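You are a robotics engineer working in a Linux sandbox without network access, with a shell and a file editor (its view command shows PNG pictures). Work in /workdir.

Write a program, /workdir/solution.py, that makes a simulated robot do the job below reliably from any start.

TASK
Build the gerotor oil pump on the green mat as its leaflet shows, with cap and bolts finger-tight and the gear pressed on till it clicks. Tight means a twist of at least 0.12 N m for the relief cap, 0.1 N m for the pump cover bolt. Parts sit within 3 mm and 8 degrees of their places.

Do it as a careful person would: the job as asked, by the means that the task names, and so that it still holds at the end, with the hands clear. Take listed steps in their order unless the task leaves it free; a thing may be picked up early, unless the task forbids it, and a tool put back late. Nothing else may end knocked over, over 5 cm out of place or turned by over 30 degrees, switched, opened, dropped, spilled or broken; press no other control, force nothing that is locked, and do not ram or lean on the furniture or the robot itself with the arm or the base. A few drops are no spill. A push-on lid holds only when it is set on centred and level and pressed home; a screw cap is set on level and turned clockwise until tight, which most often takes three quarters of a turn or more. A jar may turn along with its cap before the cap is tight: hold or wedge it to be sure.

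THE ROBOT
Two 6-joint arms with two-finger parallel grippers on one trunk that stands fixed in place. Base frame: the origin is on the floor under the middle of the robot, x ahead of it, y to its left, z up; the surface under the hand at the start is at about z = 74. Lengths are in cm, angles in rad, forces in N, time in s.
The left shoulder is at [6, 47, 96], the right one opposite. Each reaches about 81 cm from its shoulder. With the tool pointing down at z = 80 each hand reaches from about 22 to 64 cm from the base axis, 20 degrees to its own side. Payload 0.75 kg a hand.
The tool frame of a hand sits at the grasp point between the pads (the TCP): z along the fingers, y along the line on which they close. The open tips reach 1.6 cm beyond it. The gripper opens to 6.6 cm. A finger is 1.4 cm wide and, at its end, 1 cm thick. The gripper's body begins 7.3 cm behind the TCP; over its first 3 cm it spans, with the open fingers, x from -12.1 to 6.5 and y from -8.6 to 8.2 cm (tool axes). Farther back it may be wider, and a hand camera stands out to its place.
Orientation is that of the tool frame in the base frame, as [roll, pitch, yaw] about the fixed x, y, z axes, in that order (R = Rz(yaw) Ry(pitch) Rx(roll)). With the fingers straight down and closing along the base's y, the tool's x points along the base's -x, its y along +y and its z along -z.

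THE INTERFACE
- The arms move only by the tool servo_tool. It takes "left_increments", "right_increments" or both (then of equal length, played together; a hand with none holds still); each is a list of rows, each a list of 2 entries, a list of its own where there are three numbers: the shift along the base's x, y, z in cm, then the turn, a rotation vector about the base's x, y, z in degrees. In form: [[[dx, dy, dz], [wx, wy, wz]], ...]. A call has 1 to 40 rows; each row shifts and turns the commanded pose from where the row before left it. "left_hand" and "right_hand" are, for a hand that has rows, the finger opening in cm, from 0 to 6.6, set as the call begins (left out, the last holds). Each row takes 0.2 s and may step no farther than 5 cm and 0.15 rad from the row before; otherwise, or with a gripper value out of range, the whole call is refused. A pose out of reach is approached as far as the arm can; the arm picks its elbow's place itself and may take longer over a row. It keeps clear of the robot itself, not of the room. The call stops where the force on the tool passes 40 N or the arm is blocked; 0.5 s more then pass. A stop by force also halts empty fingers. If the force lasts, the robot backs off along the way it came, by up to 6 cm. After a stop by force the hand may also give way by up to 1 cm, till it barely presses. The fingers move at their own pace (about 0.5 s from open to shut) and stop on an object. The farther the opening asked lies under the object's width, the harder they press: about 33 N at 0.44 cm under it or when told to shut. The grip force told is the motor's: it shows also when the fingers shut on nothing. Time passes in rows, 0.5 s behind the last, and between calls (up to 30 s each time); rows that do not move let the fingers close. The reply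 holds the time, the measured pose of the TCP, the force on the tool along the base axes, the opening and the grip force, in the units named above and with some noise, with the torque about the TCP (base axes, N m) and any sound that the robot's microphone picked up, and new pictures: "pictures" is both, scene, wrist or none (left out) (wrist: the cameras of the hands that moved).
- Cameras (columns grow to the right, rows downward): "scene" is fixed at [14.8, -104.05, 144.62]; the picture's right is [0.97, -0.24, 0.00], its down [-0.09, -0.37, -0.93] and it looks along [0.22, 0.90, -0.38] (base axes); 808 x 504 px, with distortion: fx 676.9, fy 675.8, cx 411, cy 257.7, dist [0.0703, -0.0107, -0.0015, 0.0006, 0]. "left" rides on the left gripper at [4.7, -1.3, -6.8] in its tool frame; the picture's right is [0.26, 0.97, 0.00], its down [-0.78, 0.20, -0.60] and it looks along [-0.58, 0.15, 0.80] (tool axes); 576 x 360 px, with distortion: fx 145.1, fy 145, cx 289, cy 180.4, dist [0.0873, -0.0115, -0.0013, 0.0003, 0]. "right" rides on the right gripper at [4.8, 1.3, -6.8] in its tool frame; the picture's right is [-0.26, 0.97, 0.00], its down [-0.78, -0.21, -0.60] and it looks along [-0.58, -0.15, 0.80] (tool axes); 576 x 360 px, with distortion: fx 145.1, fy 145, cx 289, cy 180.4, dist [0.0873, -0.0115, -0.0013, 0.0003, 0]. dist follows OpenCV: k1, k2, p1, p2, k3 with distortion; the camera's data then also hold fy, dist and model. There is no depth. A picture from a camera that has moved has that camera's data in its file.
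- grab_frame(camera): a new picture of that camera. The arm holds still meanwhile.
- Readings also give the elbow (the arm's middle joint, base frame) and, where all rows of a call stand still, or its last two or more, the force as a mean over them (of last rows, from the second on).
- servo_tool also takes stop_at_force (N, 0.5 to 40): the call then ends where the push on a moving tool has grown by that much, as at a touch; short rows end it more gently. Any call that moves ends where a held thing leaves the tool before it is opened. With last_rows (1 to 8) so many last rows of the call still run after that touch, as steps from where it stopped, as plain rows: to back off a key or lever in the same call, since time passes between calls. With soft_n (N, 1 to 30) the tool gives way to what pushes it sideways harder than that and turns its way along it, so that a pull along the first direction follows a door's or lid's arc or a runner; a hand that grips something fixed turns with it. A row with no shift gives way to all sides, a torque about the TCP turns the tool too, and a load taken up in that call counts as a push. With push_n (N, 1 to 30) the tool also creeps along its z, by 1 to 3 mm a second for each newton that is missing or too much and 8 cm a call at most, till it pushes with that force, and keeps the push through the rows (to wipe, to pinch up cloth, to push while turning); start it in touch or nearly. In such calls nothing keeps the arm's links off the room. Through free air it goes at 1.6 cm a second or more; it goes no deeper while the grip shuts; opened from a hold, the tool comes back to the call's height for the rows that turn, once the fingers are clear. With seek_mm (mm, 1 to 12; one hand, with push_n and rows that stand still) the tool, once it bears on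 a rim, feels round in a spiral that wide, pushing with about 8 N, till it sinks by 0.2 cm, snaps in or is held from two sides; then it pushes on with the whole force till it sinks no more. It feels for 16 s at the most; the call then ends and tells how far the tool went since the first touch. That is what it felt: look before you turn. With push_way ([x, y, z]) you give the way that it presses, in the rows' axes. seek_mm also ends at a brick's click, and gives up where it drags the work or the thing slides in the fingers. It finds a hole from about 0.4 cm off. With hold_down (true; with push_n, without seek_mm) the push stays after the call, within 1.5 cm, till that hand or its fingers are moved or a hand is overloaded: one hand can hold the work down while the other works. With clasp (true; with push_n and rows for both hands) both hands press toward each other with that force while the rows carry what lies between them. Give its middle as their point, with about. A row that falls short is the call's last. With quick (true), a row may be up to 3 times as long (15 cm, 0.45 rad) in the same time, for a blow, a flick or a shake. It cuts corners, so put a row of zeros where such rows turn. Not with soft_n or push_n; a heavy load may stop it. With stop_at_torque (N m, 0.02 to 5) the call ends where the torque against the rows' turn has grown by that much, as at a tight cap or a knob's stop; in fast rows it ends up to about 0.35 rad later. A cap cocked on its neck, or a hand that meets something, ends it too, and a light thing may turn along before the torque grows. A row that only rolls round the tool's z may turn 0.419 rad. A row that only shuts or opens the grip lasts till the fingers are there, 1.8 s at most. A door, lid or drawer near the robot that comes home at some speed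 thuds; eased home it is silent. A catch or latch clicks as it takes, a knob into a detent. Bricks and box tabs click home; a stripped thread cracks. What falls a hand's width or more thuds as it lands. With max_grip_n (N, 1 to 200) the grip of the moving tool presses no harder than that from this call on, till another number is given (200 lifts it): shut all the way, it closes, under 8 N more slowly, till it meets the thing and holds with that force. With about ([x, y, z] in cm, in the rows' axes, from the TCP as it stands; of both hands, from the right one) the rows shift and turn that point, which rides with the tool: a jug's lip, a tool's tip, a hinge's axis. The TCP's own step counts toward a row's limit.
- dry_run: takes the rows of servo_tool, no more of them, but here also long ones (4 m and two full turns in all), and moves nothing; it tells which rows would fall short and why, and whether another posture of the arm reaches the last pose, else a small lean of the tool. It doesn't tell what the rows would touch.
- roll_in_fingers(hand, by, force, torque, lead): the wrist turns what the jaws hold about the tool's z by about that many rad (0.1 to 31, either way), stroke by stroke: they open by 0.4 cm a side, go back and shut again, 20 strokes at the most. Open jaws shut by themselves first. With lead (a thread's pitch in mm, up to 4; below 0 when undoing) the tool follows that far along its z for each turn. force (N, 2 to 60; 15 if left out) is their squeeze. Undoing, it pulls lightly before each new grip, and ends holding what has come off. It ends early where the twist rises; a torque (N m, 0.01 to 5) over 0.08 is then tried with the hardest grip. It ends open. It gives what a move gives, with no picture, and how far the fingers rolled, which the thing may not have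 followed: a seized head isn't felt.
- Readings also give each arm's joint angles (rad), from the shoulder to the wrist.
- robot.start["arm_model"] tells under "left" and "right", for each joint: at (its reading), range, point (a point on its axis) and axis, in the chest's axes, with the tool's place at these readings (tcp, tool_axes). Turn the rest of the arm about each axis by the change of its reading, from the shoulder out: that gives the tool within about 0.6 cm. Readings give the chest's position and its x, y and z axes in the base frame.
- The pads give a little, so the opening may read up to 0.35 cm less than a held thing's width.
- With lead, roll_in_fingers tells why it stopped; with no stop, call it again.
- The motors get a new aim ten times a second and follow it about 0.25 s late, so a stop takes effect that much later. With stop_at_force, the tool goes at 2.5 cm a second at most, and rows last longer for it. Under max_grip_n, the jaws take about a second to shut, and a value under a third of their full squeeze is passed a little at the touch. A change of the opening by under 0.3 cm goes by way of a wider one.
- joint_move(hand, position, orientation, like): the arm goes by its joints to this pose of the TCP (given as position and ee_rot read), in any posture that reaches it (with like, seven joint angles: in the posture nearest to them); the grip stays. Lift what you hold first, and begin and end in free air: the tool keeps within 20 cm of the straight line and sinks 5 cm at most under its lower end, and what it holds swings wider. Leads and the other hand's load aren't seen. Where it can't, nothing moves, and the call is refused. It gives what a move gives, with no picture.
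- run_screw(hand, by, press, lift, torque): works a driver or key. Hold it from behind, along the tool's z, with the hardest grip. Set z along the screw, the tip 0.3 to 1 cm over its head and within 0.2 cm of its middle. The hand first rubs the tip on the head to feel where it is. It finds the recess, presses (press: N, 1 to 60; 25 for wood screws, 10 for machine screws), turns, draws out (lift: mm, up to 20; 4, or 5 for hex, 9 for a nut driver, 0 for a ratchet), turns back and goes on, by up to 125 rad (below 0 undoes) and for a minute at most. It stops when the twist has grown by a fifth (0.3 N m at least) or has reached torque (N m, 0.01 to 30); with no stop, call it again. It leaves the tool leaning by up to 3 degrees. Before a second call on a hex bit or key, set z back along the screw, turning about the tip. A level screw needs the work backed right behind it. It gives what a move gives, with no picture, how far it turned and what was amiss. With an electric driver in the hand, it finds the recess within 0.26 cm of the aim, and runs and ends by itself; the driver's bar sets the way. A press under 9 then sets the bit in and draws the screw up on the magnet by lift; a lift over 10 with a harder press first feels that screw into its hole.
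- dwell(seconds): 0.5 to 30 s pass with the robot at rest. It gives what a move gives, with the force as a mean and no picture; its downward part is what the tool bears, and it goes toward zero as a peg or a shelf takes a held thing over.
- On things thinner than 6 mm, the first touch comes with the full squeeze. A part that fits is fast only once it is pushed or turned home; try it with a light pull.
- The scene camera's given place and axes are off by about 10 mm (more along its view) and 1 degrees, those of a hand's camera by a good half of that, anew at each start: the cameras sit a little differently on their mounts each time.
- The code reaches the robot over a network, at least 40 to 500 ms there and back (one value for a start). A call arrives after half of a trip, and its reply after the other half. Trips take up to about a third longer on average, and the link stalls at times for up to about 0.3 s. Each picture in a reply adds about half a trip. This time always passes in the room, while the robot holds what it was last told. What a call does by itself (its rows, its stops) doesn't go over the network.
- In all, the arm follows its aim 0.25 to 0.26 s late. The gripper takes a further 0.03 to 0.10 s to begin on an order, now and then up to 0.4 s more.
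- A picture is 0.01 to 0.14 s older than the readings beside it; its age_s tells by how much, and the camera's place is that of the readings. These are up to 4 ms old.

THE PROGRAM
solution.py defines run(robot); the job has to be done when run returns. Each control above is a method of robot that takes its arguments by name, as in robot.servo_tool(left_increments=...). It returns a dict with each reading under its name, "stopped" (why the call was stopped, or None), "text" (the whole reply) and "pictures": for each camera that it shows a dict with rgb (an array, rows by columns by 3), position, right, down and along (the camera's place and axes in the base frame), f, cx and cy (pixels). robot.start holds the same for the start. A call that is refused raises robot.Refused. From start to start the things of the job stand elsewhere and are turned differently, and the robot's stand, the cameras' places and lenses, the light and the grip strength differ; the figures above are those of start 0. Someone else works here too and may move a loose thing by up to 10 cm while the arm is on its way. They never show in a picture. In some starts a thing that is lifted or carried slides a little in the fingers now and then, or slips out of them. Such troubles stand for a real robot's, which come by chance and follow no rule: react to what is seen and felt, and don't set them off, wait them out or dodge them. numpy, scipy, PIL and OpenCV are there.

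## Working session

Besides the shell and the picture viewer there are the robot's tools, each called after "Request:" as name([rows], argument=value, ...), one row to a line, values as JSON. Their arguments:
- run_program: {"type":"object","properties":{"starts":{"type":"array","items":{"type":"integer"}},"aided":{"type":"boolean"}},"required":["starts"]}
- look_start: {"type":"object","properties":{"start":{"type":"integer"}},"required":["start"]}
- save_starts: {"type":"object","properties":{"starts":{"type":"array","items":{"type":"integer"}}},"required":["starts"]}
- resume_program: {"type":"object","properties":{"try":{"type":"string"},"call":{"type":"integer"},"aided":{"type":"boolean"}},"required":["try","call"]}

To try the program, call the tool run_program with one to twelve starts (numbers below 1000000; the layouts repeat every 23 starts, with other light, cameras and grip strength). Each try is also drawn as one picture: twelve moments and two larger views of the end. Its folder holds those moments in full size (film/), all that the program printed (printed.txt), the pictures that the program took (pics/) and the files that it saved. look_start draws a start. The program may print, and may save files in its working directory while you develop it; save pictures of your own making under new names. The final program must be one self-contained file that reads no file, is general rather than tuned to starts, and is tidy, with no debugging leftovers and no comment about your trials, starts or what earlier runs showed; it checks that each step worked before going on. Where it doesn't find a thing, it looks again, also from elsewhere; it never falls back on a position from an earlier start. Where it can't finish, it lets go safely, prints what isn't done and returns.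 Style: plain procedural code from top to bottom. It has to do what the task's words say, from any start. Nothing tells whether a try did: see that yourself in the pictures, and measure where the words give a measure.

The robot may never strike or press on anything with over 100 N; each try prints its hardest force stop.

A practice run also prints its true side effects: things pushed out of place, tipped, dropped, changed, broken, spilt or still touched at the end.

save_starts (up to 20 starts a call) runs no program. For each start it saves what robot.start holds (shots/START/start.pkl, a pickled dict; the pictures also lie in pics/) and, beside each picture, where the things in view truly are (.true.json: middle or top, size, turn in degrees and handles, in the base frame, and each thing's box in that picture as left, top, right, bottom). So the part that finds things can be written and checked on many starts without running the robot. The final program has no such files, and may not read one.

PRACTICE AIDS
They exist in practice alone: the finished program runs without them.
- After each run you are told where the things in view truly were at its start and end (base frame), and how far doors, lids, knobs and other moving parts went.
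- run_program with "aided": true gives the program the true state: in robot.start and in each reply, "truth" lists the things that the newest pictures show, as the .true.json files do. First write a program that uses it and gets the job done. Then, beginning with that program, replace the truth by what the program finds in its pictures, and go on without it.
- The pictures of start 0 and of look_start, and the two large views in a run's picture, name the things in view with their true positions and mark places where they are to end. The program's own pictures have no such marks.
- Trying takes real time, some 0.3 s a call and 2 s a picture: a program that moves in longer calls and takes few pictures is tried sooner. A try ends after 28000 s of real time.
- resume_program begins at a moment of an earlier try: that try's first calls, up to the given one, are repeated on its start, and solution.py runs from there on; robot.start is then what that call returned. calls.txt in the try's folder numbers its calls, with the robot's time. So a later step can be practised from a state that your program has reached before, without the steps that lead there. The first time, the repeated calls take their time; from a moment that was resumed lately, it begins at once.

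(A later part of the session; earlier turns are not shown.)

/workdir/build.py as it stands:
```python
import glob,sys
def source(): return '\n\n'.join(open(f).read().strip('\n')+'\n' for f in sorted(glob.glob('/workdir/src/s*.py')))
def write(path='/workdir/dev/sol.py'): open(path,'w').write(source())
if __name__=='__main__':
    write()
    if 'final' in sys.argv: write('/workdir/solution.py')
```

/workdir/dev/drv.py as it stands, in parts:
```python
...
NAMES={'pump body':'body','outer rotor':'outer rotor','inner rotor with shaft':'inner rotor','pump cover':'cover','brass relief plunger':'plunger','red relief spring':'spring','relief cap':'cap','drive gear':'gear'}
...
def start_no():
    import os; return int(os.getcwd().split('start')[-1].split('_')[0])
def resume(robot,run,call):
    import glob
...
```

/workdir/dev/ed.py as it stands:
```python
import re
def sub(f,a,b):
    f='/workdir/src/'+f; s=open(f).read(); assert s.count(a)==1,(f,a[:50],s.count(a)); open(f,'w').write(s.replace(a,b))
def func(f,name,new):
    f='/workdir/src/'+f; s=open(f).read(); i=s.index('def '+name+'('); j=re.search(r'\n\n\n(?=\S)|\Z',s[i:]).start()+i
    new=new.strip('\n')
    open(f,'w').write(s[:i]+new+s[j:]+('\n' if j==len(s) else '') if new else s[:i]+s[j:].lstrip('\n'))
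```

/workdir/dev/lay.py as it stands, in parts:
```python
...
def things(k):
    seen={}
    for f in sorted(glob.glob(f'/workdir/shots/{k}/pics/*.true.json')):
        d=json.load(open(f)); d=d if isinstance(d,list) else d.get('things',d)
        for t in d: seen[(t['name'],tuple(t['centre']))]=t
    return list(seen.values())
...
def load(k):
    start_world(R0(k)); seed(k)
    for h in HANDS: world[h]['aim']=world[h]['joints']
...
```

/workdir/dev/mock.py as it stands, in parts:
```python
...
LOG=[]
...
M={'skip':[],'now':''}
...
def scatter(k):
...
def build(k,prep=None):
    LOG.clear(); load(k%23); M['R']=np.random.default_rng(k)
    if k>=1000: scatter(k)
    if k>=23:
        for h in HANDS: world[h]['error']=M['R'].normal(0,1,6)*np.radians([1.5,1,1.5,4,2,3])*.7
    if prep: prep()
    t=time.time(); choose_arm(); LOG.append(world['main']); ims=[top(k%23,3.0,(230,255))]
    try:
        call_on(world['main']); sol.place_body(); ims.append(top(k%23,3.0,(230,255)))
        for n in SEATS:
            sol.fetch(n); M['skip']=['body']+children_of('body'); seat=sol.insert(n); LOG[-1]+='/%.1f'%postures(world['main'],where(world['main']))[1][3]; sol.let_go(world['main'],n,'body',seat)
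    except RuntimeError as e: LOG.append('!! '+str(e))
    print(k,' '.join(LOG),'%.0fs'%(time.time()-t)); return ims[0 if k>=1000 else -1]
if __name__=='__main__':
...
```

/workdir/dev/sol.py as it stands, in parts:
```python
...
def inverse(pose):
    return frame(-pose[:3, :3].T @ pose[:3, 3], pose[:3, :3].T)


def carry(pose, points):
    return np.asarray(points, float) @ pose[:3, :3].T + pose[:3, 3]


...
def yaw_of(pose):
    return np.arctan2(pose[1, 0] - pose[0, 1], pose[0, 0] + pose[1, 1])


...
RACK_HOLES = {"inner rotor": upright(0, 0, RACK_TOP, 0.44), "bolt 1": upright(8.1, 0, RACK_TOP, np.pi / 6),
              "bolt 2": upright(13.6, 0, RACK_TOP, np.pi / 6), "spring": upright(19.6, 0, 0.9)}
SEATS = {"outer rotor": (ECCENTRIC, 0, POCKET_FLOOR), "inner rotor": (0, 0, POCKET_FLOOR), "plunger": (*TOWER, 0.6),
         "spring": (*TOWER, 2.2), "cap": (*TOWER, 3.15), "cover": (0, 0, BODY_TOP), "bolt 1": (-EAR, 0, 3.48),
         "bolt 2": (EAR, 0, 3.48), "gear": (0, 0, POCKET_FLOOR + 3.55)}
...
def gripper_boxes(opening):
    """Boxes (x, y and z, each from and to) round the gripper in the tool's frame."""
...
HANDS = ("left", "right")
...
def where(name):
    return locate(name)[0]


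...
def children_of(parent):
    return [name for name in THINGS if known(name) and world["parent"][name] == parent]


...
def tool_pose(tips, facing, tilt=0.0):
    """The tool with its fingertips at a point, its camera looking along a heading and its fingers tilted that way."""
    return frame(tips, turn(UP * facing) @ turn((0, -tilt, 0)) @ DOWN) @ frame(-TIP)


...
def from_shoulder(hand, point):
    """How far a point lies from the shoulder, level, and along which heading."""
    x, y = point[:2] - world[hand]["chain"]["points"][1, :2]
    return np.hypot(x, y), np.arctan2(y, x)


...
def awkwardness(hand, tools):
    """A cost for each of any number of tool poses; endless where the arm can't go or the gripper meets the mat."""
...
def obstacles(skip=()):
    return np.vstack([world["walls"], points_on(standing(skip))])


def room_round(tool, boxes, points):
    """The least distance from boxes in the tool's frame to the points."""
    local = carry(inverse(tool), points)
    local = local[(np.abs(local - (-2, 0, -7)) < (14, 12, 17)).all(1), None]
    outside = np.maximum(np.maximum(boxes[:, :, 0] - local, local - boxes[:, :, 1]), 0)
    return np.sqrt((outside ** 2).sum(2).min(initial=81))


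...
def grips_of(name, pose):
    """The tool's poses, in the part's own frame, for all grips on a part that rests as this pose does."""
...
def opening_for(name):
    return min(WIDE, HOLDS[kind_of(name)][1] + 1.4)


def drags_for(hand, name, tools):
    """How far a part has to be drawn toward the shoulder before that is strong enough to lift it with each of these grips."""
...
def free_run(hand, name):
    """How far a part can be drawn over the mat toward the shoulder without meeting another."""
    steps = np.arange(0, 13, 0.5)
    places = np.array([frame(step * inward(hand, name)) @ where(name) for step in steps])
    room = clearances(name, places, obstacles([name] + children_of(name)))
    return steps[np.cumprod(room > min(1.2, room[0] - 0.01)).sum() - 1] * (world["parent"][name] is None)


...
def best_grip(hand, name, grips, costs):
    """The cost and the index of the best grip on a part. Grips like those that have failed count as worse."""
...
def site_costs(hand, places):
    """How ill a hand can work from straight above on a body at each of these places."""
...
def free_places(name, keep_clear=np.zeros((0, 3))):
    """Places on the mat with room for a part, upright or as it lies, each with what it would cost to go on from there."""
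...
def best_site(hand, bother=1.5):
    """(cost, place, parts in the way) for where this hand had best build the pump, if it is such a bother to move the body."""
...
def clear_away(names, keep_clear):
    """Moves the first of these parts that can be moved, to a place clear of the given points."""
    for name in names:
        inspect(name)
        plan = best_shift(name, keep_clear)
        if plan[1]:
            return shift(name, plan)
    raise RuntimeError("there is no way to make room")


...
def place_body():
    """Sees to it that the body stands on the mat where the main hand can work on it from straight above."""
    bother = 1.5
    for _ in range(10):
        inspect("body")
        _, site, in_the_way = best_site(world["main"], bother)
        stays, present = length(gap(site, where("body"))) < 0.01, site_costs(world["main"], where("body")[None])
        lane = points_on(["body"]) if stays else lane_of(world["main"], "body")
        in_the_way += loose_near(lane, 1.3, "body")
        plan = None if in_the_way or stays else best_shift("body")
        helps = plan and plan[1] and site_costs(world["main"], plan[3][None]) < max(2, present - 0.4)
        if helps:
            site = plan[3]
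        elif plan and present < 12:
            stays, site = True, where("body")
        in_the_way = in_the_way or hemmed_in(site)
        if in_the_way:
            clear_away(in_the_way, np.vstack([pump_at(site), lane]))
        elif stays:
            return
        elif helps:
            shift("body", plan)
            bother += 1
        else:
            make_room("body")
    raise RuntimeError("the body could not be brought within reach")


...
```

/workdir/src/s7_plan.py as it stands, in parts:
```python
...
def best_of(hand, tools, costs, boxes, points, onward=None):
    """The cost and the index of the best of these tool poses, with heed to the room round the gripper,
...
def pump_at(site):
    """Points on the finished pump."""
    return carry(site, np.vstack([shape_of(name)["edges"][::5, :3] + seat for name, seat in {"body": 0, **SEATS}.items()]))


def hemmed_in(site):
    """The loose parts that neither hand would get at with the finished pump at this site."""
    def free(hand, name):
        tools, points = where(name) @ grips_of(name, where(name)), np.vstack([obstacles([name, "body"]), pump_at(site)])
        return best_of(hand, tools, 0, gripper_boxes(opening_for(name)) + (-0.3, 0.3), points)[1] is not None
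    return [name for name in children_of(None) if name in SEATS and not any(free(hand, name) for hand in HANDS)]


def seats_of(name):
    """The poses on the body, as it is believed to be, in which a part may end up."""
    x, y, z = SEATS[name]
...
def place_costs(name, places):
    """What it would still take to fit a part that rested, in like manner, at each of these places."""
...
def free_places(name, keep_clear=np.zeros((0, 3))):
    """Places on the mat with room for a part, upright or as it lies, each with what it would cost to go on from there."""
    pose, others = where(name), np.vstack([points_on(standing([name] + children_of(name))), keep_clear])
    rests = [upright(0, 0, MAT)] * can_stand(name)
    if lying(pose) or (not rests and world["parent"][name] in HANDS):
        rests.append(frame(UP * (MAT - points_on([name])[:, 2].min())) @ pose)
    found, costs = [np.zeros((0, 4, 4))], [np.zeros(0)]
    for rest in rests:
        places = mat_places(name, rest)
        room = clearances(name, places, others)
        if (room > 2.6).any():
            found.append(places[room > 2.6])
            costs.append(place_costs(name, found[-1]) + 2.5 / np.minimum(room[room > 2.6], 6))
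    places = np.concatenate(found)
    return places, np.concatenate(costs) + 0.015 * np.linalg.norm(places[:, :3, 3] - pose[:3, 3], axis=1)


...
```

```bash
cd /workdir/dev; export OMP_NUM_THREADS=1 OPENBLAS_NUM_THREADS=1; grep -n -m3 -A7 "^# pick.*cover" ../runs/023_start141/out.txt | cut -c1-200 | head -12;  grep -m1 -A4 "^# put.*cover" ../runs/023_start141/out.txt | cut -c1-200; python3 mock.py 1005 1007 1009 1010 1014 1016 1025 1033 1034 1035 1046 1047 1049 1062 1063 1069 1089 1091 > /dev/null; cp ../v/m1005.png ../v/a.png
```

```text
128:# pick left cover [-0.7  0.4  2.4]t46 @208
129-  pic 43 call 211 left cover:0.47/273/4
130-  pic 44 call 213 left cover:0.52/280/1
131-   lowered 0.09 miss [-0.1  -0.18] p 0.0
132-  pic 45 call 219 left cover:0.50/259/1
133-  pic 46 call 221 left cover:0.30/236/1
134-   in hand cover [1.45 0.   2.28] axis [-0.73 -0.   -0.69] w 2.53
135-   truth cover [62.2, 13.3, 78.2] yaw 38.0 tilt 0 foot [77.2, 79.3] | est-true [-0.3   0.17  0.09] yaw 6.9 lean 0.7 
--
518:# pick right cover [-0.2 -0.1  2.5]t0 @802
519-  pic 119 call 804 right cover:0.80/284/0 gear:0.37/49/2 body:0.76/139/0 rack:0.67/109/2 outer rotor:0.61/49/0 inner rotor:0.81/12/0
520-  pic 120 call 806 right cover:0.73/279/1 gear:0.34/48/0 body:0.68/192/0 rack:0.64/92/1 outer rotor:0.65/46/0 inner rotor:0.47/53/0
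# put left cover [ 32.3 -20.7  74. ]t0 @223
  pic 47 call 227 left cover:0.37/236/1 cover:0.38/238/0
   in hand cover [1.45 0.   2.28] axis [-0.73 -0.   -0.69] w 2.53
   truth cover [32.8, -20.8, 76.5] yaw -36.0 tilt 1 foot [75.4, 77.6] | est-true [-0.15  0.27 -0.07] yaw 6.5 lean 1.1 
   lowered 0.34 miss [-0.04  0.17] p 4.5
```

View /workdir/v/a.png

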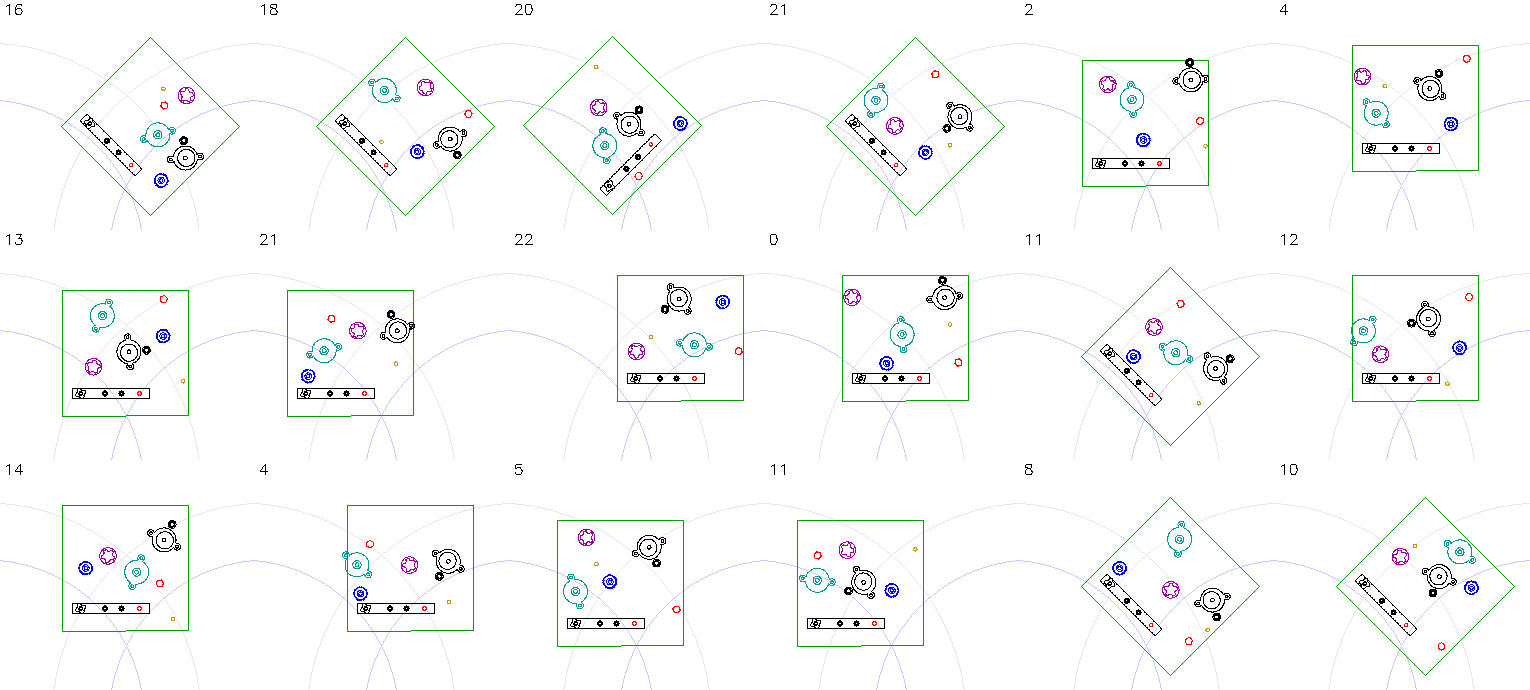

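```bash
cd /workdir/dev; export OMP_NUM_THREADS=1 OPENBLAS_NUM_THREADS=1; python3 lay.py > /dev/null; python3 - <<'EOF'
from lay import *
R={}
for k in range(23):
    load(k)
    for n in THINGS:
        if n!='rack': R.setdefault(n,[]).append(min(from_shoulder(h,where(n)[:3,3])[0] for h in HANDS))
    R.setdefault('sh',[]).append(world['left']['chain']['points'][1])
for n in R: print(n,np.sort(np.array(R[n]),0)[-6:].round(1) if n!='sh' else np.ptp(R[n],axis=0))
EOF
```

```text
body [64.5 66.3 66.3 66.4 68.2 68.4]
cover [68.7 69.7 70.1 70.8 71.1 72.6]
outer rotor [58.9 59.4 62.9 63.6 71.8 72.5]
gear [59.5 59.6 62.  63.1 65.1 70.1]
cap [57.2 59.1 62.6 65.6 65.7 65.9]
inner rotor [52.4 52.4 52.4 52.4 53.9 53.9]
bolt 1 [53.  54.1 54.1 54.1 54.1 58. ]
bolt 2 [55.3 55.3 55.3 56.8 57.2 57.2]
plunger [61.7 63.8 63.9 65.8 66.  67.6]
spring [52.9 52.9 53.5 53.6 56.6 56.6]
sh [0.05 0.05 0.04]
```

View /workdir/v/a.png

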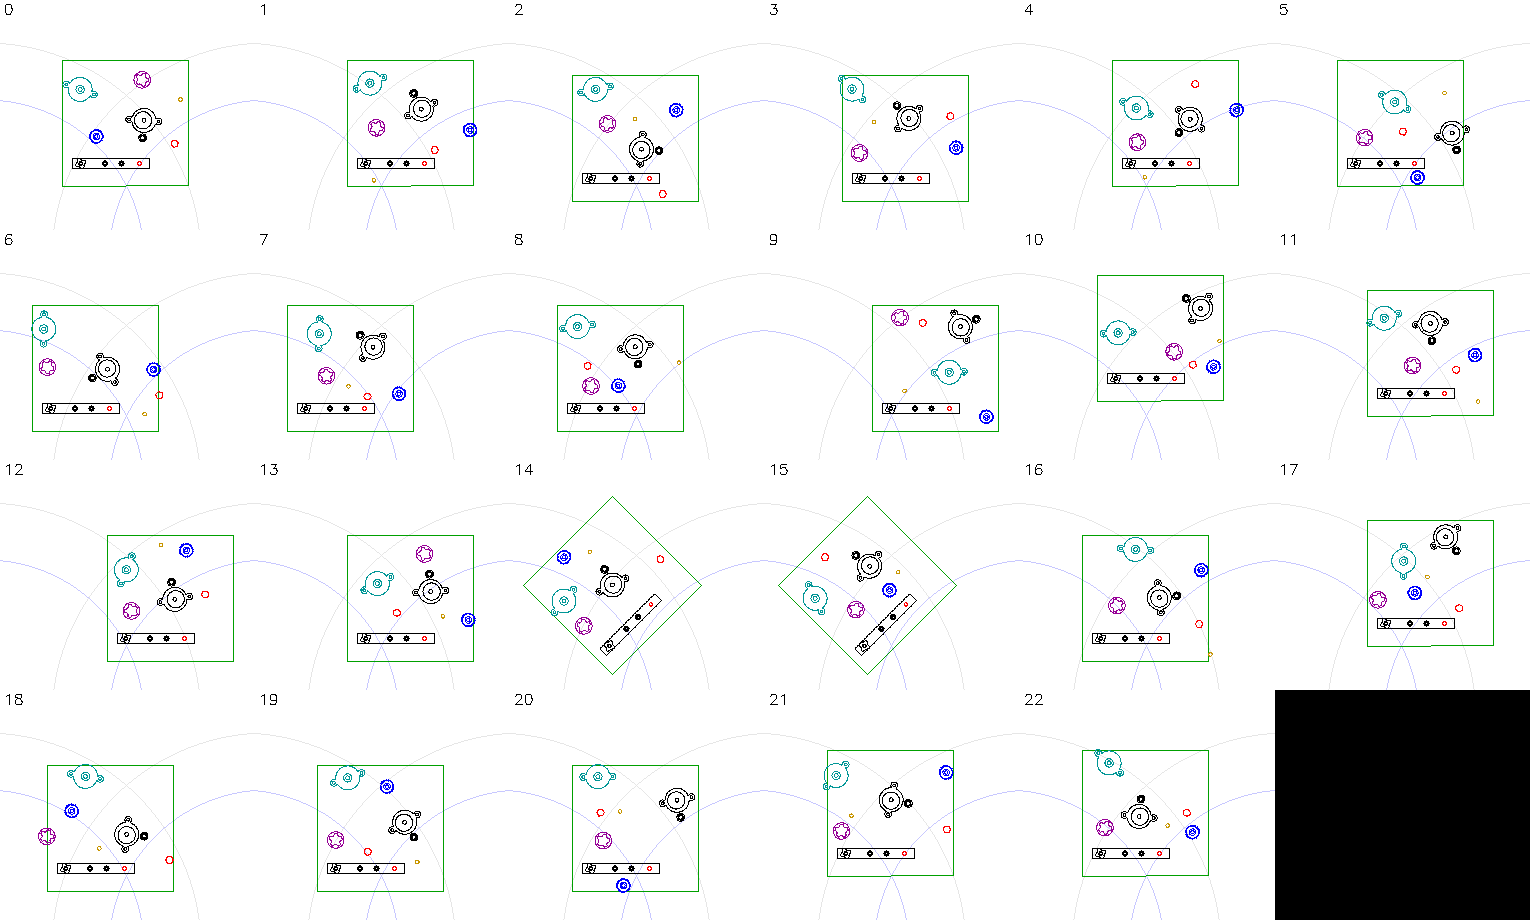

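```bash
cd /workdir/dev; export OMP_NUM_THREADS=1 OPENBLAS_NUM_THREADS=1; cat > t_why.py <<'EOF'
from mock import *
import mock,traceback
_c=sol.clear_away; _m=sol.make_room
def why(n):
    out=[]
    for h in HANDS:
        g=grips_of(n,where(n)); T=where(n)@g; a=awkwardness(h,T); ok=np.isfinite(a); d=drags_for(h,n,T)
        pts=obstacles([n]+children_of(n)+[world['parent'][n]]); B=gripper_boxes(opening_for(n))
        fr=np.array([o and room_round(t,B,pts)>.25 for t,o in zip(T,ok)])
        out.append(f"{h[0]}: far {from_shoulder(h,where(n)[:3,3])[0]:.0f} ok {ok.sum()} free {fr.sum()} drag {d[fr].min(initial=99):.1f} run {free_run(h,n)} grip {best_grip(h,n,g,0*a.clip(0,1))[0]:.1f}")
    return n+' '+'; '.join(out)+f" places {len(free_places(n)[0])}"
def ca(names,keep):
    M['ctx']=(names,M.get('mr')); M['mr']=None; _c(names,keep)
def mr(n): M['mr']=n; _m(n)
sol.clear_away=ca; sol.make_room=mr
for k in map(int,sys.argv[1:]):
    M['ctx']=None; build(k); names,n=M['ctx'] or ([],'body')
    print('    ',names,n,'site %.1f now %.1f'%(best_site(world['main'])[0],site_costs(world['main'],where('body')[None])[0]),best_site(world['main'])[2])
    for x in ([n] if n else [])+names[:1]: print('      ',why(x))
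EOF
python3 t_why.py 1005 1007 1009 1010 1014 1016 1025 1033 1034 1035 1046 1047 1049 1062 1063 1069 1070 1071 1072 1089 1091 | cut -c1-170 | sed 's/there is no way to make room//; s/could not be brought within reach//; s/  */ /g'
```

```text
1005 right out:r14> out:r0/-0.0 cov:r0> cov:r0> cov:r0> cov:r0> cov:r0> cov:r0> !! the inner rotor 4s
 ['cover'] inner rotor site 0.0 now 0.0 []
 inner rotor l: far 57 ok 85 free 85 drag -12.2 run 0.0 grip 0.1; r: far 74 ok 0 free 0 drag 99.0 run 0.0 grip inf places 0
 cover l: far 69 ok 13 free 9 drag -1.2 run 2.5 grip 1.8; r: far 55 ok 118 free 105 drag -13.6 run 2.5 grip 0.0 places 589
1007 right cap:r21> bod:r0> out:r27> out:r0/-0.0 plu:l7> !! 3s
 [] inner rotor site 0.0 now 0.0 []
 inner rotor l: far 57 ok 84 free 84 drag -12.2 run 0.0 grip 0.1; r: far 74 ok 0 free 0 drag 99.0 run 0.0 grip inf places 0
1009 left !! 1s
 ['cover'] None site 1.5 now 29.2 []
 cover l: far 52 ok 126 free 119 drag -15.8 run 12.5 grip 0.0; r: far 69 ok 13 free 7 drag -1.2 run 2.5 grip 1.8 places 530
1010 right gea:r0> !! 1s
 ['cap'] None site 1.5 now 26.4 []
 cap l: far 87 ok 0 free 0 drag 99.0 run 12.5 grip inf; r: far 69 ok 3 free 0 drag 99.0 run 8.0 grip inf places 1896
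1014 right cap:r0> cap:r0> plu:r0> !! 3s
 [] body site 1.5 now 30.2 []
 body l: far 86 ok 0 free 0 drag 99.0 run 12.5 grip inf; r: far 67 ok 7 free 0 drag 99.0 run 12.5 grip inf places 463
1016 right gea:r0> !! 1s
 ['cap'] None site 1.5 now 30.1 []
 cap l: far 96 ok 0 free 0 drag 99.0 run 8.0 grip inf; r: far 71 ok 1 free 0 drag 99.0 run 12.5 grip inf places 1734
1025 left out:l7> !! 1s
 ['cap'] None site 2.1 now 29.7 []
 cap l: far 87 ok 0 free 0 drag 99.0 run 12.5 grip inf; r: far 72 ok 1 free 0 drag 99.0 run 12.5 grip inf places 1776
1033 left cov:l7> out:l21[0.6/12.5]> plu:l27> gea:l0> out:l0> out:l0> gea:l0> gea:l0> gea:l0> gea:l0> !! the body 5s
 ['gear'] None site 1.5 now 31.6 []
 gear l: far 51 ok 95 free 90 drag -16.0 run 3.5 grip 0.0; r: far 72 ok 1 free 0 drag 99.0 run 5.0 grip inf places 1208
1034 right !! 1s
 ['cover', 'cover'] None site 3.0 now 30.9 ['cover']
 cover l: far 82 ok 0 free 0 drag 99.0 run 7.5 grip inf; r: far 55 ok 117 free 111 drag -13.9 run 5.0 grip 0.0 places 358
1035 right plu:r7> !! 1s
 [] body site 2.2 now 30.8 []
 body l: far 91 ok 0 free 0 drag 99.0 run 9.5 grip inf; r: far 70 ok 1 free 0 drag 99.0 run 12.5 grip inf places 327
1046 left cov:r7> plu:r0> !! 2s
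 ['cap'] None site 30.4 now 33.6 []
 cap l: far 85 ok 0 free 0 drag 99.0 run 6.5 grip inf; r: far 71 ok 2 free 0 drag 99.0 run 12.5 grip inf places 1980
1047 right gea:r7> !! 2s
 ['cap'] None site 1.6 now 30.1 []
 cap l: far 94 ok 0 free 0 drag 99.0 run 9.5 grip inf; r: far 68 ok 3 free 0 drag 99.0 run 5.5 grip inf places 1944
1049 right cap:r7> cap:r7> cap:r7> cap:r7> cap:r7> cap:r7> cap:r7> cap:r7> cap:r7> cap:r7> !! the body 7s
 ['cap'] None site 2.5 now 30.2 []
 cap l: far 77 ok 0 free 0 drag 99.0 run 6.0 grip inf; r: far 59 ok 23 free 23 drag -12.2 run 12.5 grip 0.3 places 1686
1062 right !! 1s
 ['cap'] None site 1.5 now 27.5 []
 cap l: far 72 ok 0 free 0 drag 99.0 run 1.5 grip inf; r: far 77 ok 0 free 0 drag 99.0 run 12.5 grip inf places 2016
1063 left gea:l7> !! 1s
 ['cover'] None site 3.0 now 32.3 ['cover']
 cover l: far 50 ok 124 free 105 drag -16.7 run 2.0 grip 0.0; r: far 79 ok 0 free 0 drag 99.0 run 3.5 grip inf places 176
1069 left !! 1s
 ['plunger'] None site 2.2 now 27.2 []
 plunger l: far 79 ok 0 free 0 drag 99.0 run 12.5 grip inf; r: far 68 ok 10 free 0 drag 99.0 run 10.5 grip inf places 1993
1070 left out:l7> !! 1s
 ['cap'] None site 1.8 now 30.3 []
 cap l: far 78 ok 0 free 0 drag 99.0 run 12.5 grip inf; r: far 65 ok 4 free 0 drag 99.0 run 7.5 grip inf places 1896
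1071 left cov:l7> !! 1s
 ['plunger'] None site 1.5 now 29.9 []
 plunger l: far 77 ok 0 free 0 drag 99.0 run 10.5 grip inf; r: far 72 ok 3 free 0 drag 99.0 run 12.5 grip inf places 2028
1072 left out:l0> gea:r0> !! 2s
 ['cap'] None site 1.5 now 31.8 []
 cap l: far 86 ok 0 free 0 drag 99.0 run 4.5 grip inf; r: far 70 ok 3 free 0 drag 99.0 run 10.0 grip inf places 1848
1089 right gea:l14> out:r0/0.0 !! 1s
 [] inner rotor site 0.4 now 0.4 []
 inner rotor l: far 57 ok 85 free 85 drag -12.2 run 0.0 grip 0.1; r: far 74 ok 0 free 0 drag 99.0 run 0.0 grip inf places 0
1091 right bod:r0[0.4/2.5]> out:r40[2.3/12.5]> out:r0/-0.0 !! 1s
 [] inner rotor site 0.0 now 0.0 []
 inner rotor l: far 57 ok 85 free 85 drag -12.2 run 0.0 grip 0.1; r: far 74 ok 0 free 0 drag 99.0 run 0.0 grip inf places 0
```

```bash
cd /workdir/dev; export OMP_NUM_THREADS=1 OPENBLAS_NUM_THREADS=1; python3 - <<'EOF'
from ed import *
func('s7_plan.py','hemmed_in','''
def hemmed_in(site):
    """The loose parts that neither hand would get at, on account of the finished pump at this site."""
    def free(name, points):
        tools, boxes = where(name) @ grips_of(name, where(name)), gripper_boxes(opening_for(name)) + (-0.3, 0.3)
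        return any(best_of(hand, tools, 0, boxes, points)[1] is not None for hand in HANDS)
    fixed = obstacles(["body"] + [name for name in SEATS if name not in RACK_HOLES])
    return [name for name in children_of(None)
            if name in SEATS and not free(name, np.vstack([fixed, pump_at(site)])) and free(name, fixed)]
''')
sub('s7_plan.py','''        if (room > 2.6).any():
            found.append(places[room > 2.6])
            costs.append(place_costs(name, found[-1]) + 2.5 / np.minimum(room[room > 2.6], 6))''','''        places, room = places[room > least], room[room > least]
        if len(places):
            found.append(places)
            costs.append(place_costs(name, places) + 2.5 / np.minimum(room, 6) + 3 * np.maximum(0, 2.6 - room))''')
sub('s7_plan.py','''    found, costs = [np.zeros((0, 4, 4))], [np.zeros(0)]
''','''    found, costs, least = [np.zeros((0, 4, 4))], [np.zeros(0)], 2.6 if name == "body" else 1.7
''')
s=open('t_why.py').read().replace("for x in ([n] if n else [])+names[:1]","for x in ([n] if n else names[:1])").replace("M['ctx']=None; build(k);","M['ctx']=None; build(k)\n    if '!!' not in LOG[-1]: continue\n   ")
open('t_why.py','w').write(s)
s=open('mock.py').read().replace("    print(k,' '.join(LOG),","    if '!' in ''.join(LOG) or not os.environ.get('Q'): print(k,' '.join(LOG),").replace("LOG=[]","import os\nLOG=[]")
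open('mock.py','w').write(s)
EOF
python3 ../build.py; Q=1 python3 t_why.py 1009 1010 1014 1016 1025 1033 1034 1035 1046 1047 1049 1062 1063 1069 1070 1071 1072 | cut -c1-170 | sed 's/there is no way to make room//; s/could not be brought within reach//; s/  */ /g; s#/-\?0\.[01]##g'
```

```text
1009 left cov:l0> bod:l27[5.0/7.0]> out:l7 inn:l0 !! 3s
 [] plunger site 0.3 now 0.3 []
 plunger l: far 72 ok 2 free 0 drag 99.0 run 12.5 grip inf; r: far 88 ok 0 free 0 drag 99.0 run 12.5 grip inf places 2955
1010 right gea:r0> bod:r0> out:r21> out:r0 cov:l33> cov:r14> !! 3s
 [] inner rotor site 0.0 now 0.0 []
 inner rotor l: far 57 ok 85 free 85 drag -12.2 run 0.0 grip 0.1; r: far 74 ok 0 free 0 drag 99.0 run 0.0 grip inf places 0
1014 right cap:r0> cap:r0> plu:r0> !! 3s
 [] body site 1.5 now 30.2 []
 body l: far 86 ok 0 free 0 drag 99.0 run 12.5 grip inf; r: far 67 ok 7 free 0 drag 99.0 run 12.5 grip inf places 463
1016 right gea:r0> bod:r27[6.7/10.5]> out:l40[0.4/12.5]> !room 0.00 outer rotor at [50. -8. 77.] out:r0 inn:r33/0.5 plu:l40> plu:r0 spr:r0 gea:r0> gea:r0> g
 ['gear'] cap site 0.0 now 0.0 []
 cap l: far 96 ok 0 free 0 drag 99.0 run 12.5 grip inf; r: far 71 ok 1 free 0 drag 99.0 run 12.5 grip inf places 2592
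1025 left out:l7> bod:l27[6.1/7.0]> out:l7 inn:l0 plu:r14> plu:l0 spr:l7 gea:r14> cov:l33[0.7/4.5]> cov:l21> !! 6s
 [] cap site 0.4 now 0.4 []
 cap l: far 87 ok 0 free 0 drag 99.0 run 12.5 grip inf; r: far 72 ok 1 free 0 drag 99.0 run 12.5 grip inf places 2622
1033 left cov:l7> out:l21[0.6/12.5]> plu:r7> out:l0> cov:l7> cov:l7> !! 4s
 [] body site 2.0 now 31.6 []
 body l: far 74 ok 0 free 0 drag 99.0 run 12.5 grip inf; r: far 67 ok 5 free 0 drag 99.0 run 5.5 grip inf places 913
1035 right plu:r7> !! 1s
 [] body site 2.2 now 30.8 []
 body l: far 91 ok 0 free 0 drag 99.0 run 9.5 grip inf; r: far 70 ok 1 free 0 drag 99.0 run 12.5 grip inf places 327
1046 left cov:r7> plu:r0> bod:r0> out:r40[0.5/2.5]> out:l27[1.6/1.0] inn:l21 plu:l7 spr:l7 cov:r7> !! 5s
 [] cap site 28.9 now 28.9 []
 cap l: far 85 ok 0 free 0 drag 99.0 run 12.5 grip inf; r: far 71 ok 2 free 0 drag 99.0 run 12.5 grip inf places 2826
1047 right gea:r7> bod:r27[6.6/12.5]> out:l27> out:r7 inn:r33/-0.7 plu:r0 spr:r0 gea:r7> !! 5s
 [] cap site 0.0 now 0.0 []
 cap l: far 94 ok 0 free 0 drag 99.0 run 12.5 grip inf; r: far 68 ok 3 free 0 drag 99.0 run 12.5 grip inf places 2754
1049 right cap:r7> cap:r7> cap:r7> cap:r7> cap:r7> cap:r7> cap:r7> cap:r7> cap:r7> cap:r7> !! the body 7s
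 ['cap'] None site 2.5 now 30.2 []
 cap l: far 77 ok 0 free 0 drag 99.0 run 6.0 grip inf; r: far 59 ok 23 free 23 drag -12.2 run 12.5 grip 0.3 places 2148
1062 right bod:r0> out:r14> out:r0 inn:r14 plu:r0 spr:r0 !! 3s
 ['cover'] cap site 0.0 now 0.0 []
 cap l: far 72 ok 0 free 0 drag 99.0 run 1.5 grip inf; r: far 77 ok 0 free 0 drag 99.0 run 12.5 grip inf places 2814
1069 left bod:l0[1.5/7.0]> out:l21> out:l0 inn:l0 gea:l14> !! 4s
 [] plunger site 0.7 now 0.7 []
 plunger l: far 79 ok 0 free 0 drag 99.0 run 12.5 grip inf; r: far 68 ok 10 free 0 drag 99.0 run 10.5 grip inf places 2968
1070 left out:l7> bod:l40[6.4/4.5]> out:l7 inn:l0 plu:l27> plu:l0 spr:l0 cov:l14> cov:l7> cov:l0> cov:l0> cov:l0> cov:l0> !! the cap could not be broug
 ['cover'] cap site 0.3 now 0.3 []
 cap l: far 78 ok 0 free 0 drag 99.0 run 12.5 grip inf; r: far 65 ok 4 free 0 drag 99.0 run 7.5 grip inf places 2712
1071 left cov:l0> bod:l27[6.6/11.0]> out:l0 inn:l0 !! 2s
 [] plunger site 0.0 now 0.0 []
 plunger l: far 77 ok 0 free 0 drag 99.0 run 12.5 grip inf; r: far 72 ok 3 free 0 drag 99.0 run 12.5 grip inf places 2999
1072 left out:l0> gea:r0> bod:r0[4.0/6.5]> bod:l33[3.7/4.0]> out:l0 inn:l0 plu:l33> plu:l0 spr:l0 cov:l27> !! 5s
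 [] cap site 0.3 now 0.3 []
 cap l: far 86 ok 0 free 0 drag 99.0 run 12.5 grip inf; r: far 70 ok 3 free 0 drag 99.0 run 10.0 grip inf places 2670
```

```bash
cd /workdir/dev; export OMP_NUM_THREADS=1 OPENBLAS_NUM_THREADS=1; cat > t_why2.py <<'EOF'
from mock import *
for k,n in ((1047,'cap'),(1069,'plunger'),(1070,'cap'),(1016,'cap'),(1025,'cap'),(1071,'plunger'),(1072,'cap'),(1014,'body'),(1033,'body'),(1035,'body'),(1049,'body')):
    load(k%23); scatter(k); h=min(HANDS,key=lambda h:from_shoulder(h,where(n)[:3,3])[0]); far,b=from_shoulder(h,where(n)[:3,3]); B=gripper_boxes(opening_for(n))
    p=carry(inverse(where('rack')),where(n)[:3,3]); s=f"{k} {n} at {p[:2].round()} far {far:.0f} bearing {np.degrees(b-yaw_of(where('rack'))-np.pi/2):.0f}:"
    tips=where(n)[:3,3]+UP*HOLDS[n][0]
    for f in range(-60,61,10):
        T=np.array([tool_pose(tips+.35*np.sin(t)*UP,b+np.radians(f),t) for t in list(TILTS)+[.87]]); a=awkwardness(h,T)
        r=[room_round(t,B,world['walls']) for t in T[np.isfinite(a)]]
        if r: t=T[np.isfinite(a)][np.argmax(r)]; s+=f" {f}:{max(r):.1f}"+('' if max(r)>.25 else 'b%d'%np.argmin([room_round(t,x[None],world['walls']) for x in B]))
    print(s)
EOF
python3 t_why2.py
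```

```text
1047 cap at [33. 27.] far 68 bearing 21: -40:1.8 -30:0.6 -20:0.0b8 -10:0.0b8 0:0.0b8 10:0.0b8 20:0.0b8 30:0.0b7 40:0.0b7
1069 plunger at [33. 25.] far 68 bearing 35: -40:0.0b8 -30:0.0b8 -20:0.0b8 -10:0.0b8 0:0.0b8 10:0.0b8 20:0.0b8 30:0.0b8 40:0.0b7
1070 cap at [34. 17.] far 65 bearing 35: -50:0.0b8 -40:0.0b8 -30:0.0b8 -20:0.2b7 -10:0.0b7 0:0.0b7 10:0.0b7 20:0.0b7 30:0.0b7 40:0.0b8 50:0.0b7
1016 cap at [32. 30.] far 71 bearing 21: -30:1.4 -20:0.2b8 -10:0.0b8 0:0.0b8 10:0.0b8 20:0.0b8 30:0.0b7
1025 cap at [28. 31.] far 72 bearing 29: -20:1.7 -10:1.3 0:0.9 10:0.6 20:0.1b8
1071 plunger at [30. 31.] far 72 bearing 37: -20:0.3 -10:0.0b8 0:0.0b8 10:0.0b8 20:0.0b8
1072 cap at [34. 30.] far 70 bearing 29: -30:0.0b8 -20:0.0b8 -10:0.0b8 0:0.0b7 10:0.0b7 20:0.0b7 30:0.0b7
1014 body at [30. 28.] far 67 bearing 28: -40:4.0 -30:2.4 -20:1.5 -10:0.9 0:0.7 10:0.4 20:0.5 30:0.0b9 40:0.0b9
1033 body at [30. 21.] far 67 bearing 38: -40:2.0 -30:1.1 -20:0.5 -10:0.3 0:0.3 10:0.5 20:0.2b9 30:0.0b9 40:0.0b9
1035 body at [28. 27.] far 70 bearing 25: -30:6.5 -20:5.7 -10:2.8 0:2.0 10:1.6 20:1.6 30:0.8
1049 body at [28. 23.] far 69 bearing 30: -40:9.0 -30:9.0 -20:3.4 -10:2.5 0:2.6 10:1.7 20:1.9 30:1.6 40:0.4
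```

```bash
cd /workdir/dev; export OMP_NUM_THREADS=1 OPENBLAS_NUM_THREADS=1; python3 - <<'EOF'
from lay import *
R={}
for k in range(23):
    load(k)
    for t in things(k):
        if t['name'] not in NAMES and t['name']!='pump cover bolt':
            p=carry(inverse(where('rack')),t['centre']); R.setdefault(t['name'],[]).append([*p[:2],t['foot_top_z'][1]-74,max(t['size'][:2])])
for n,v in R.items(): v=np.array(v); print(n[:30],len(v),'x',v[:,0].min().round(),np.median(v[:,0]).round(),v[:,0].max().round(),'y',v[:,1].min().round(),v[:,1].max().round(),'top',v[:,2].max().round(1),'size',v[:,3].max().round(1))
EOF
```

```text
fuel injector 69 x 42.0 47.0 57.0 y 5.0 5.0 top 8.1 size 3.2
injector grommet 60 x 42.0 47.0 52.0 y -2.0 -1.0 top 1.5 size 1.8
oil pump leaflet 2 x 15.0 15.0 15.0 y 45.0 45.0 top 34.5 size 42.0
```

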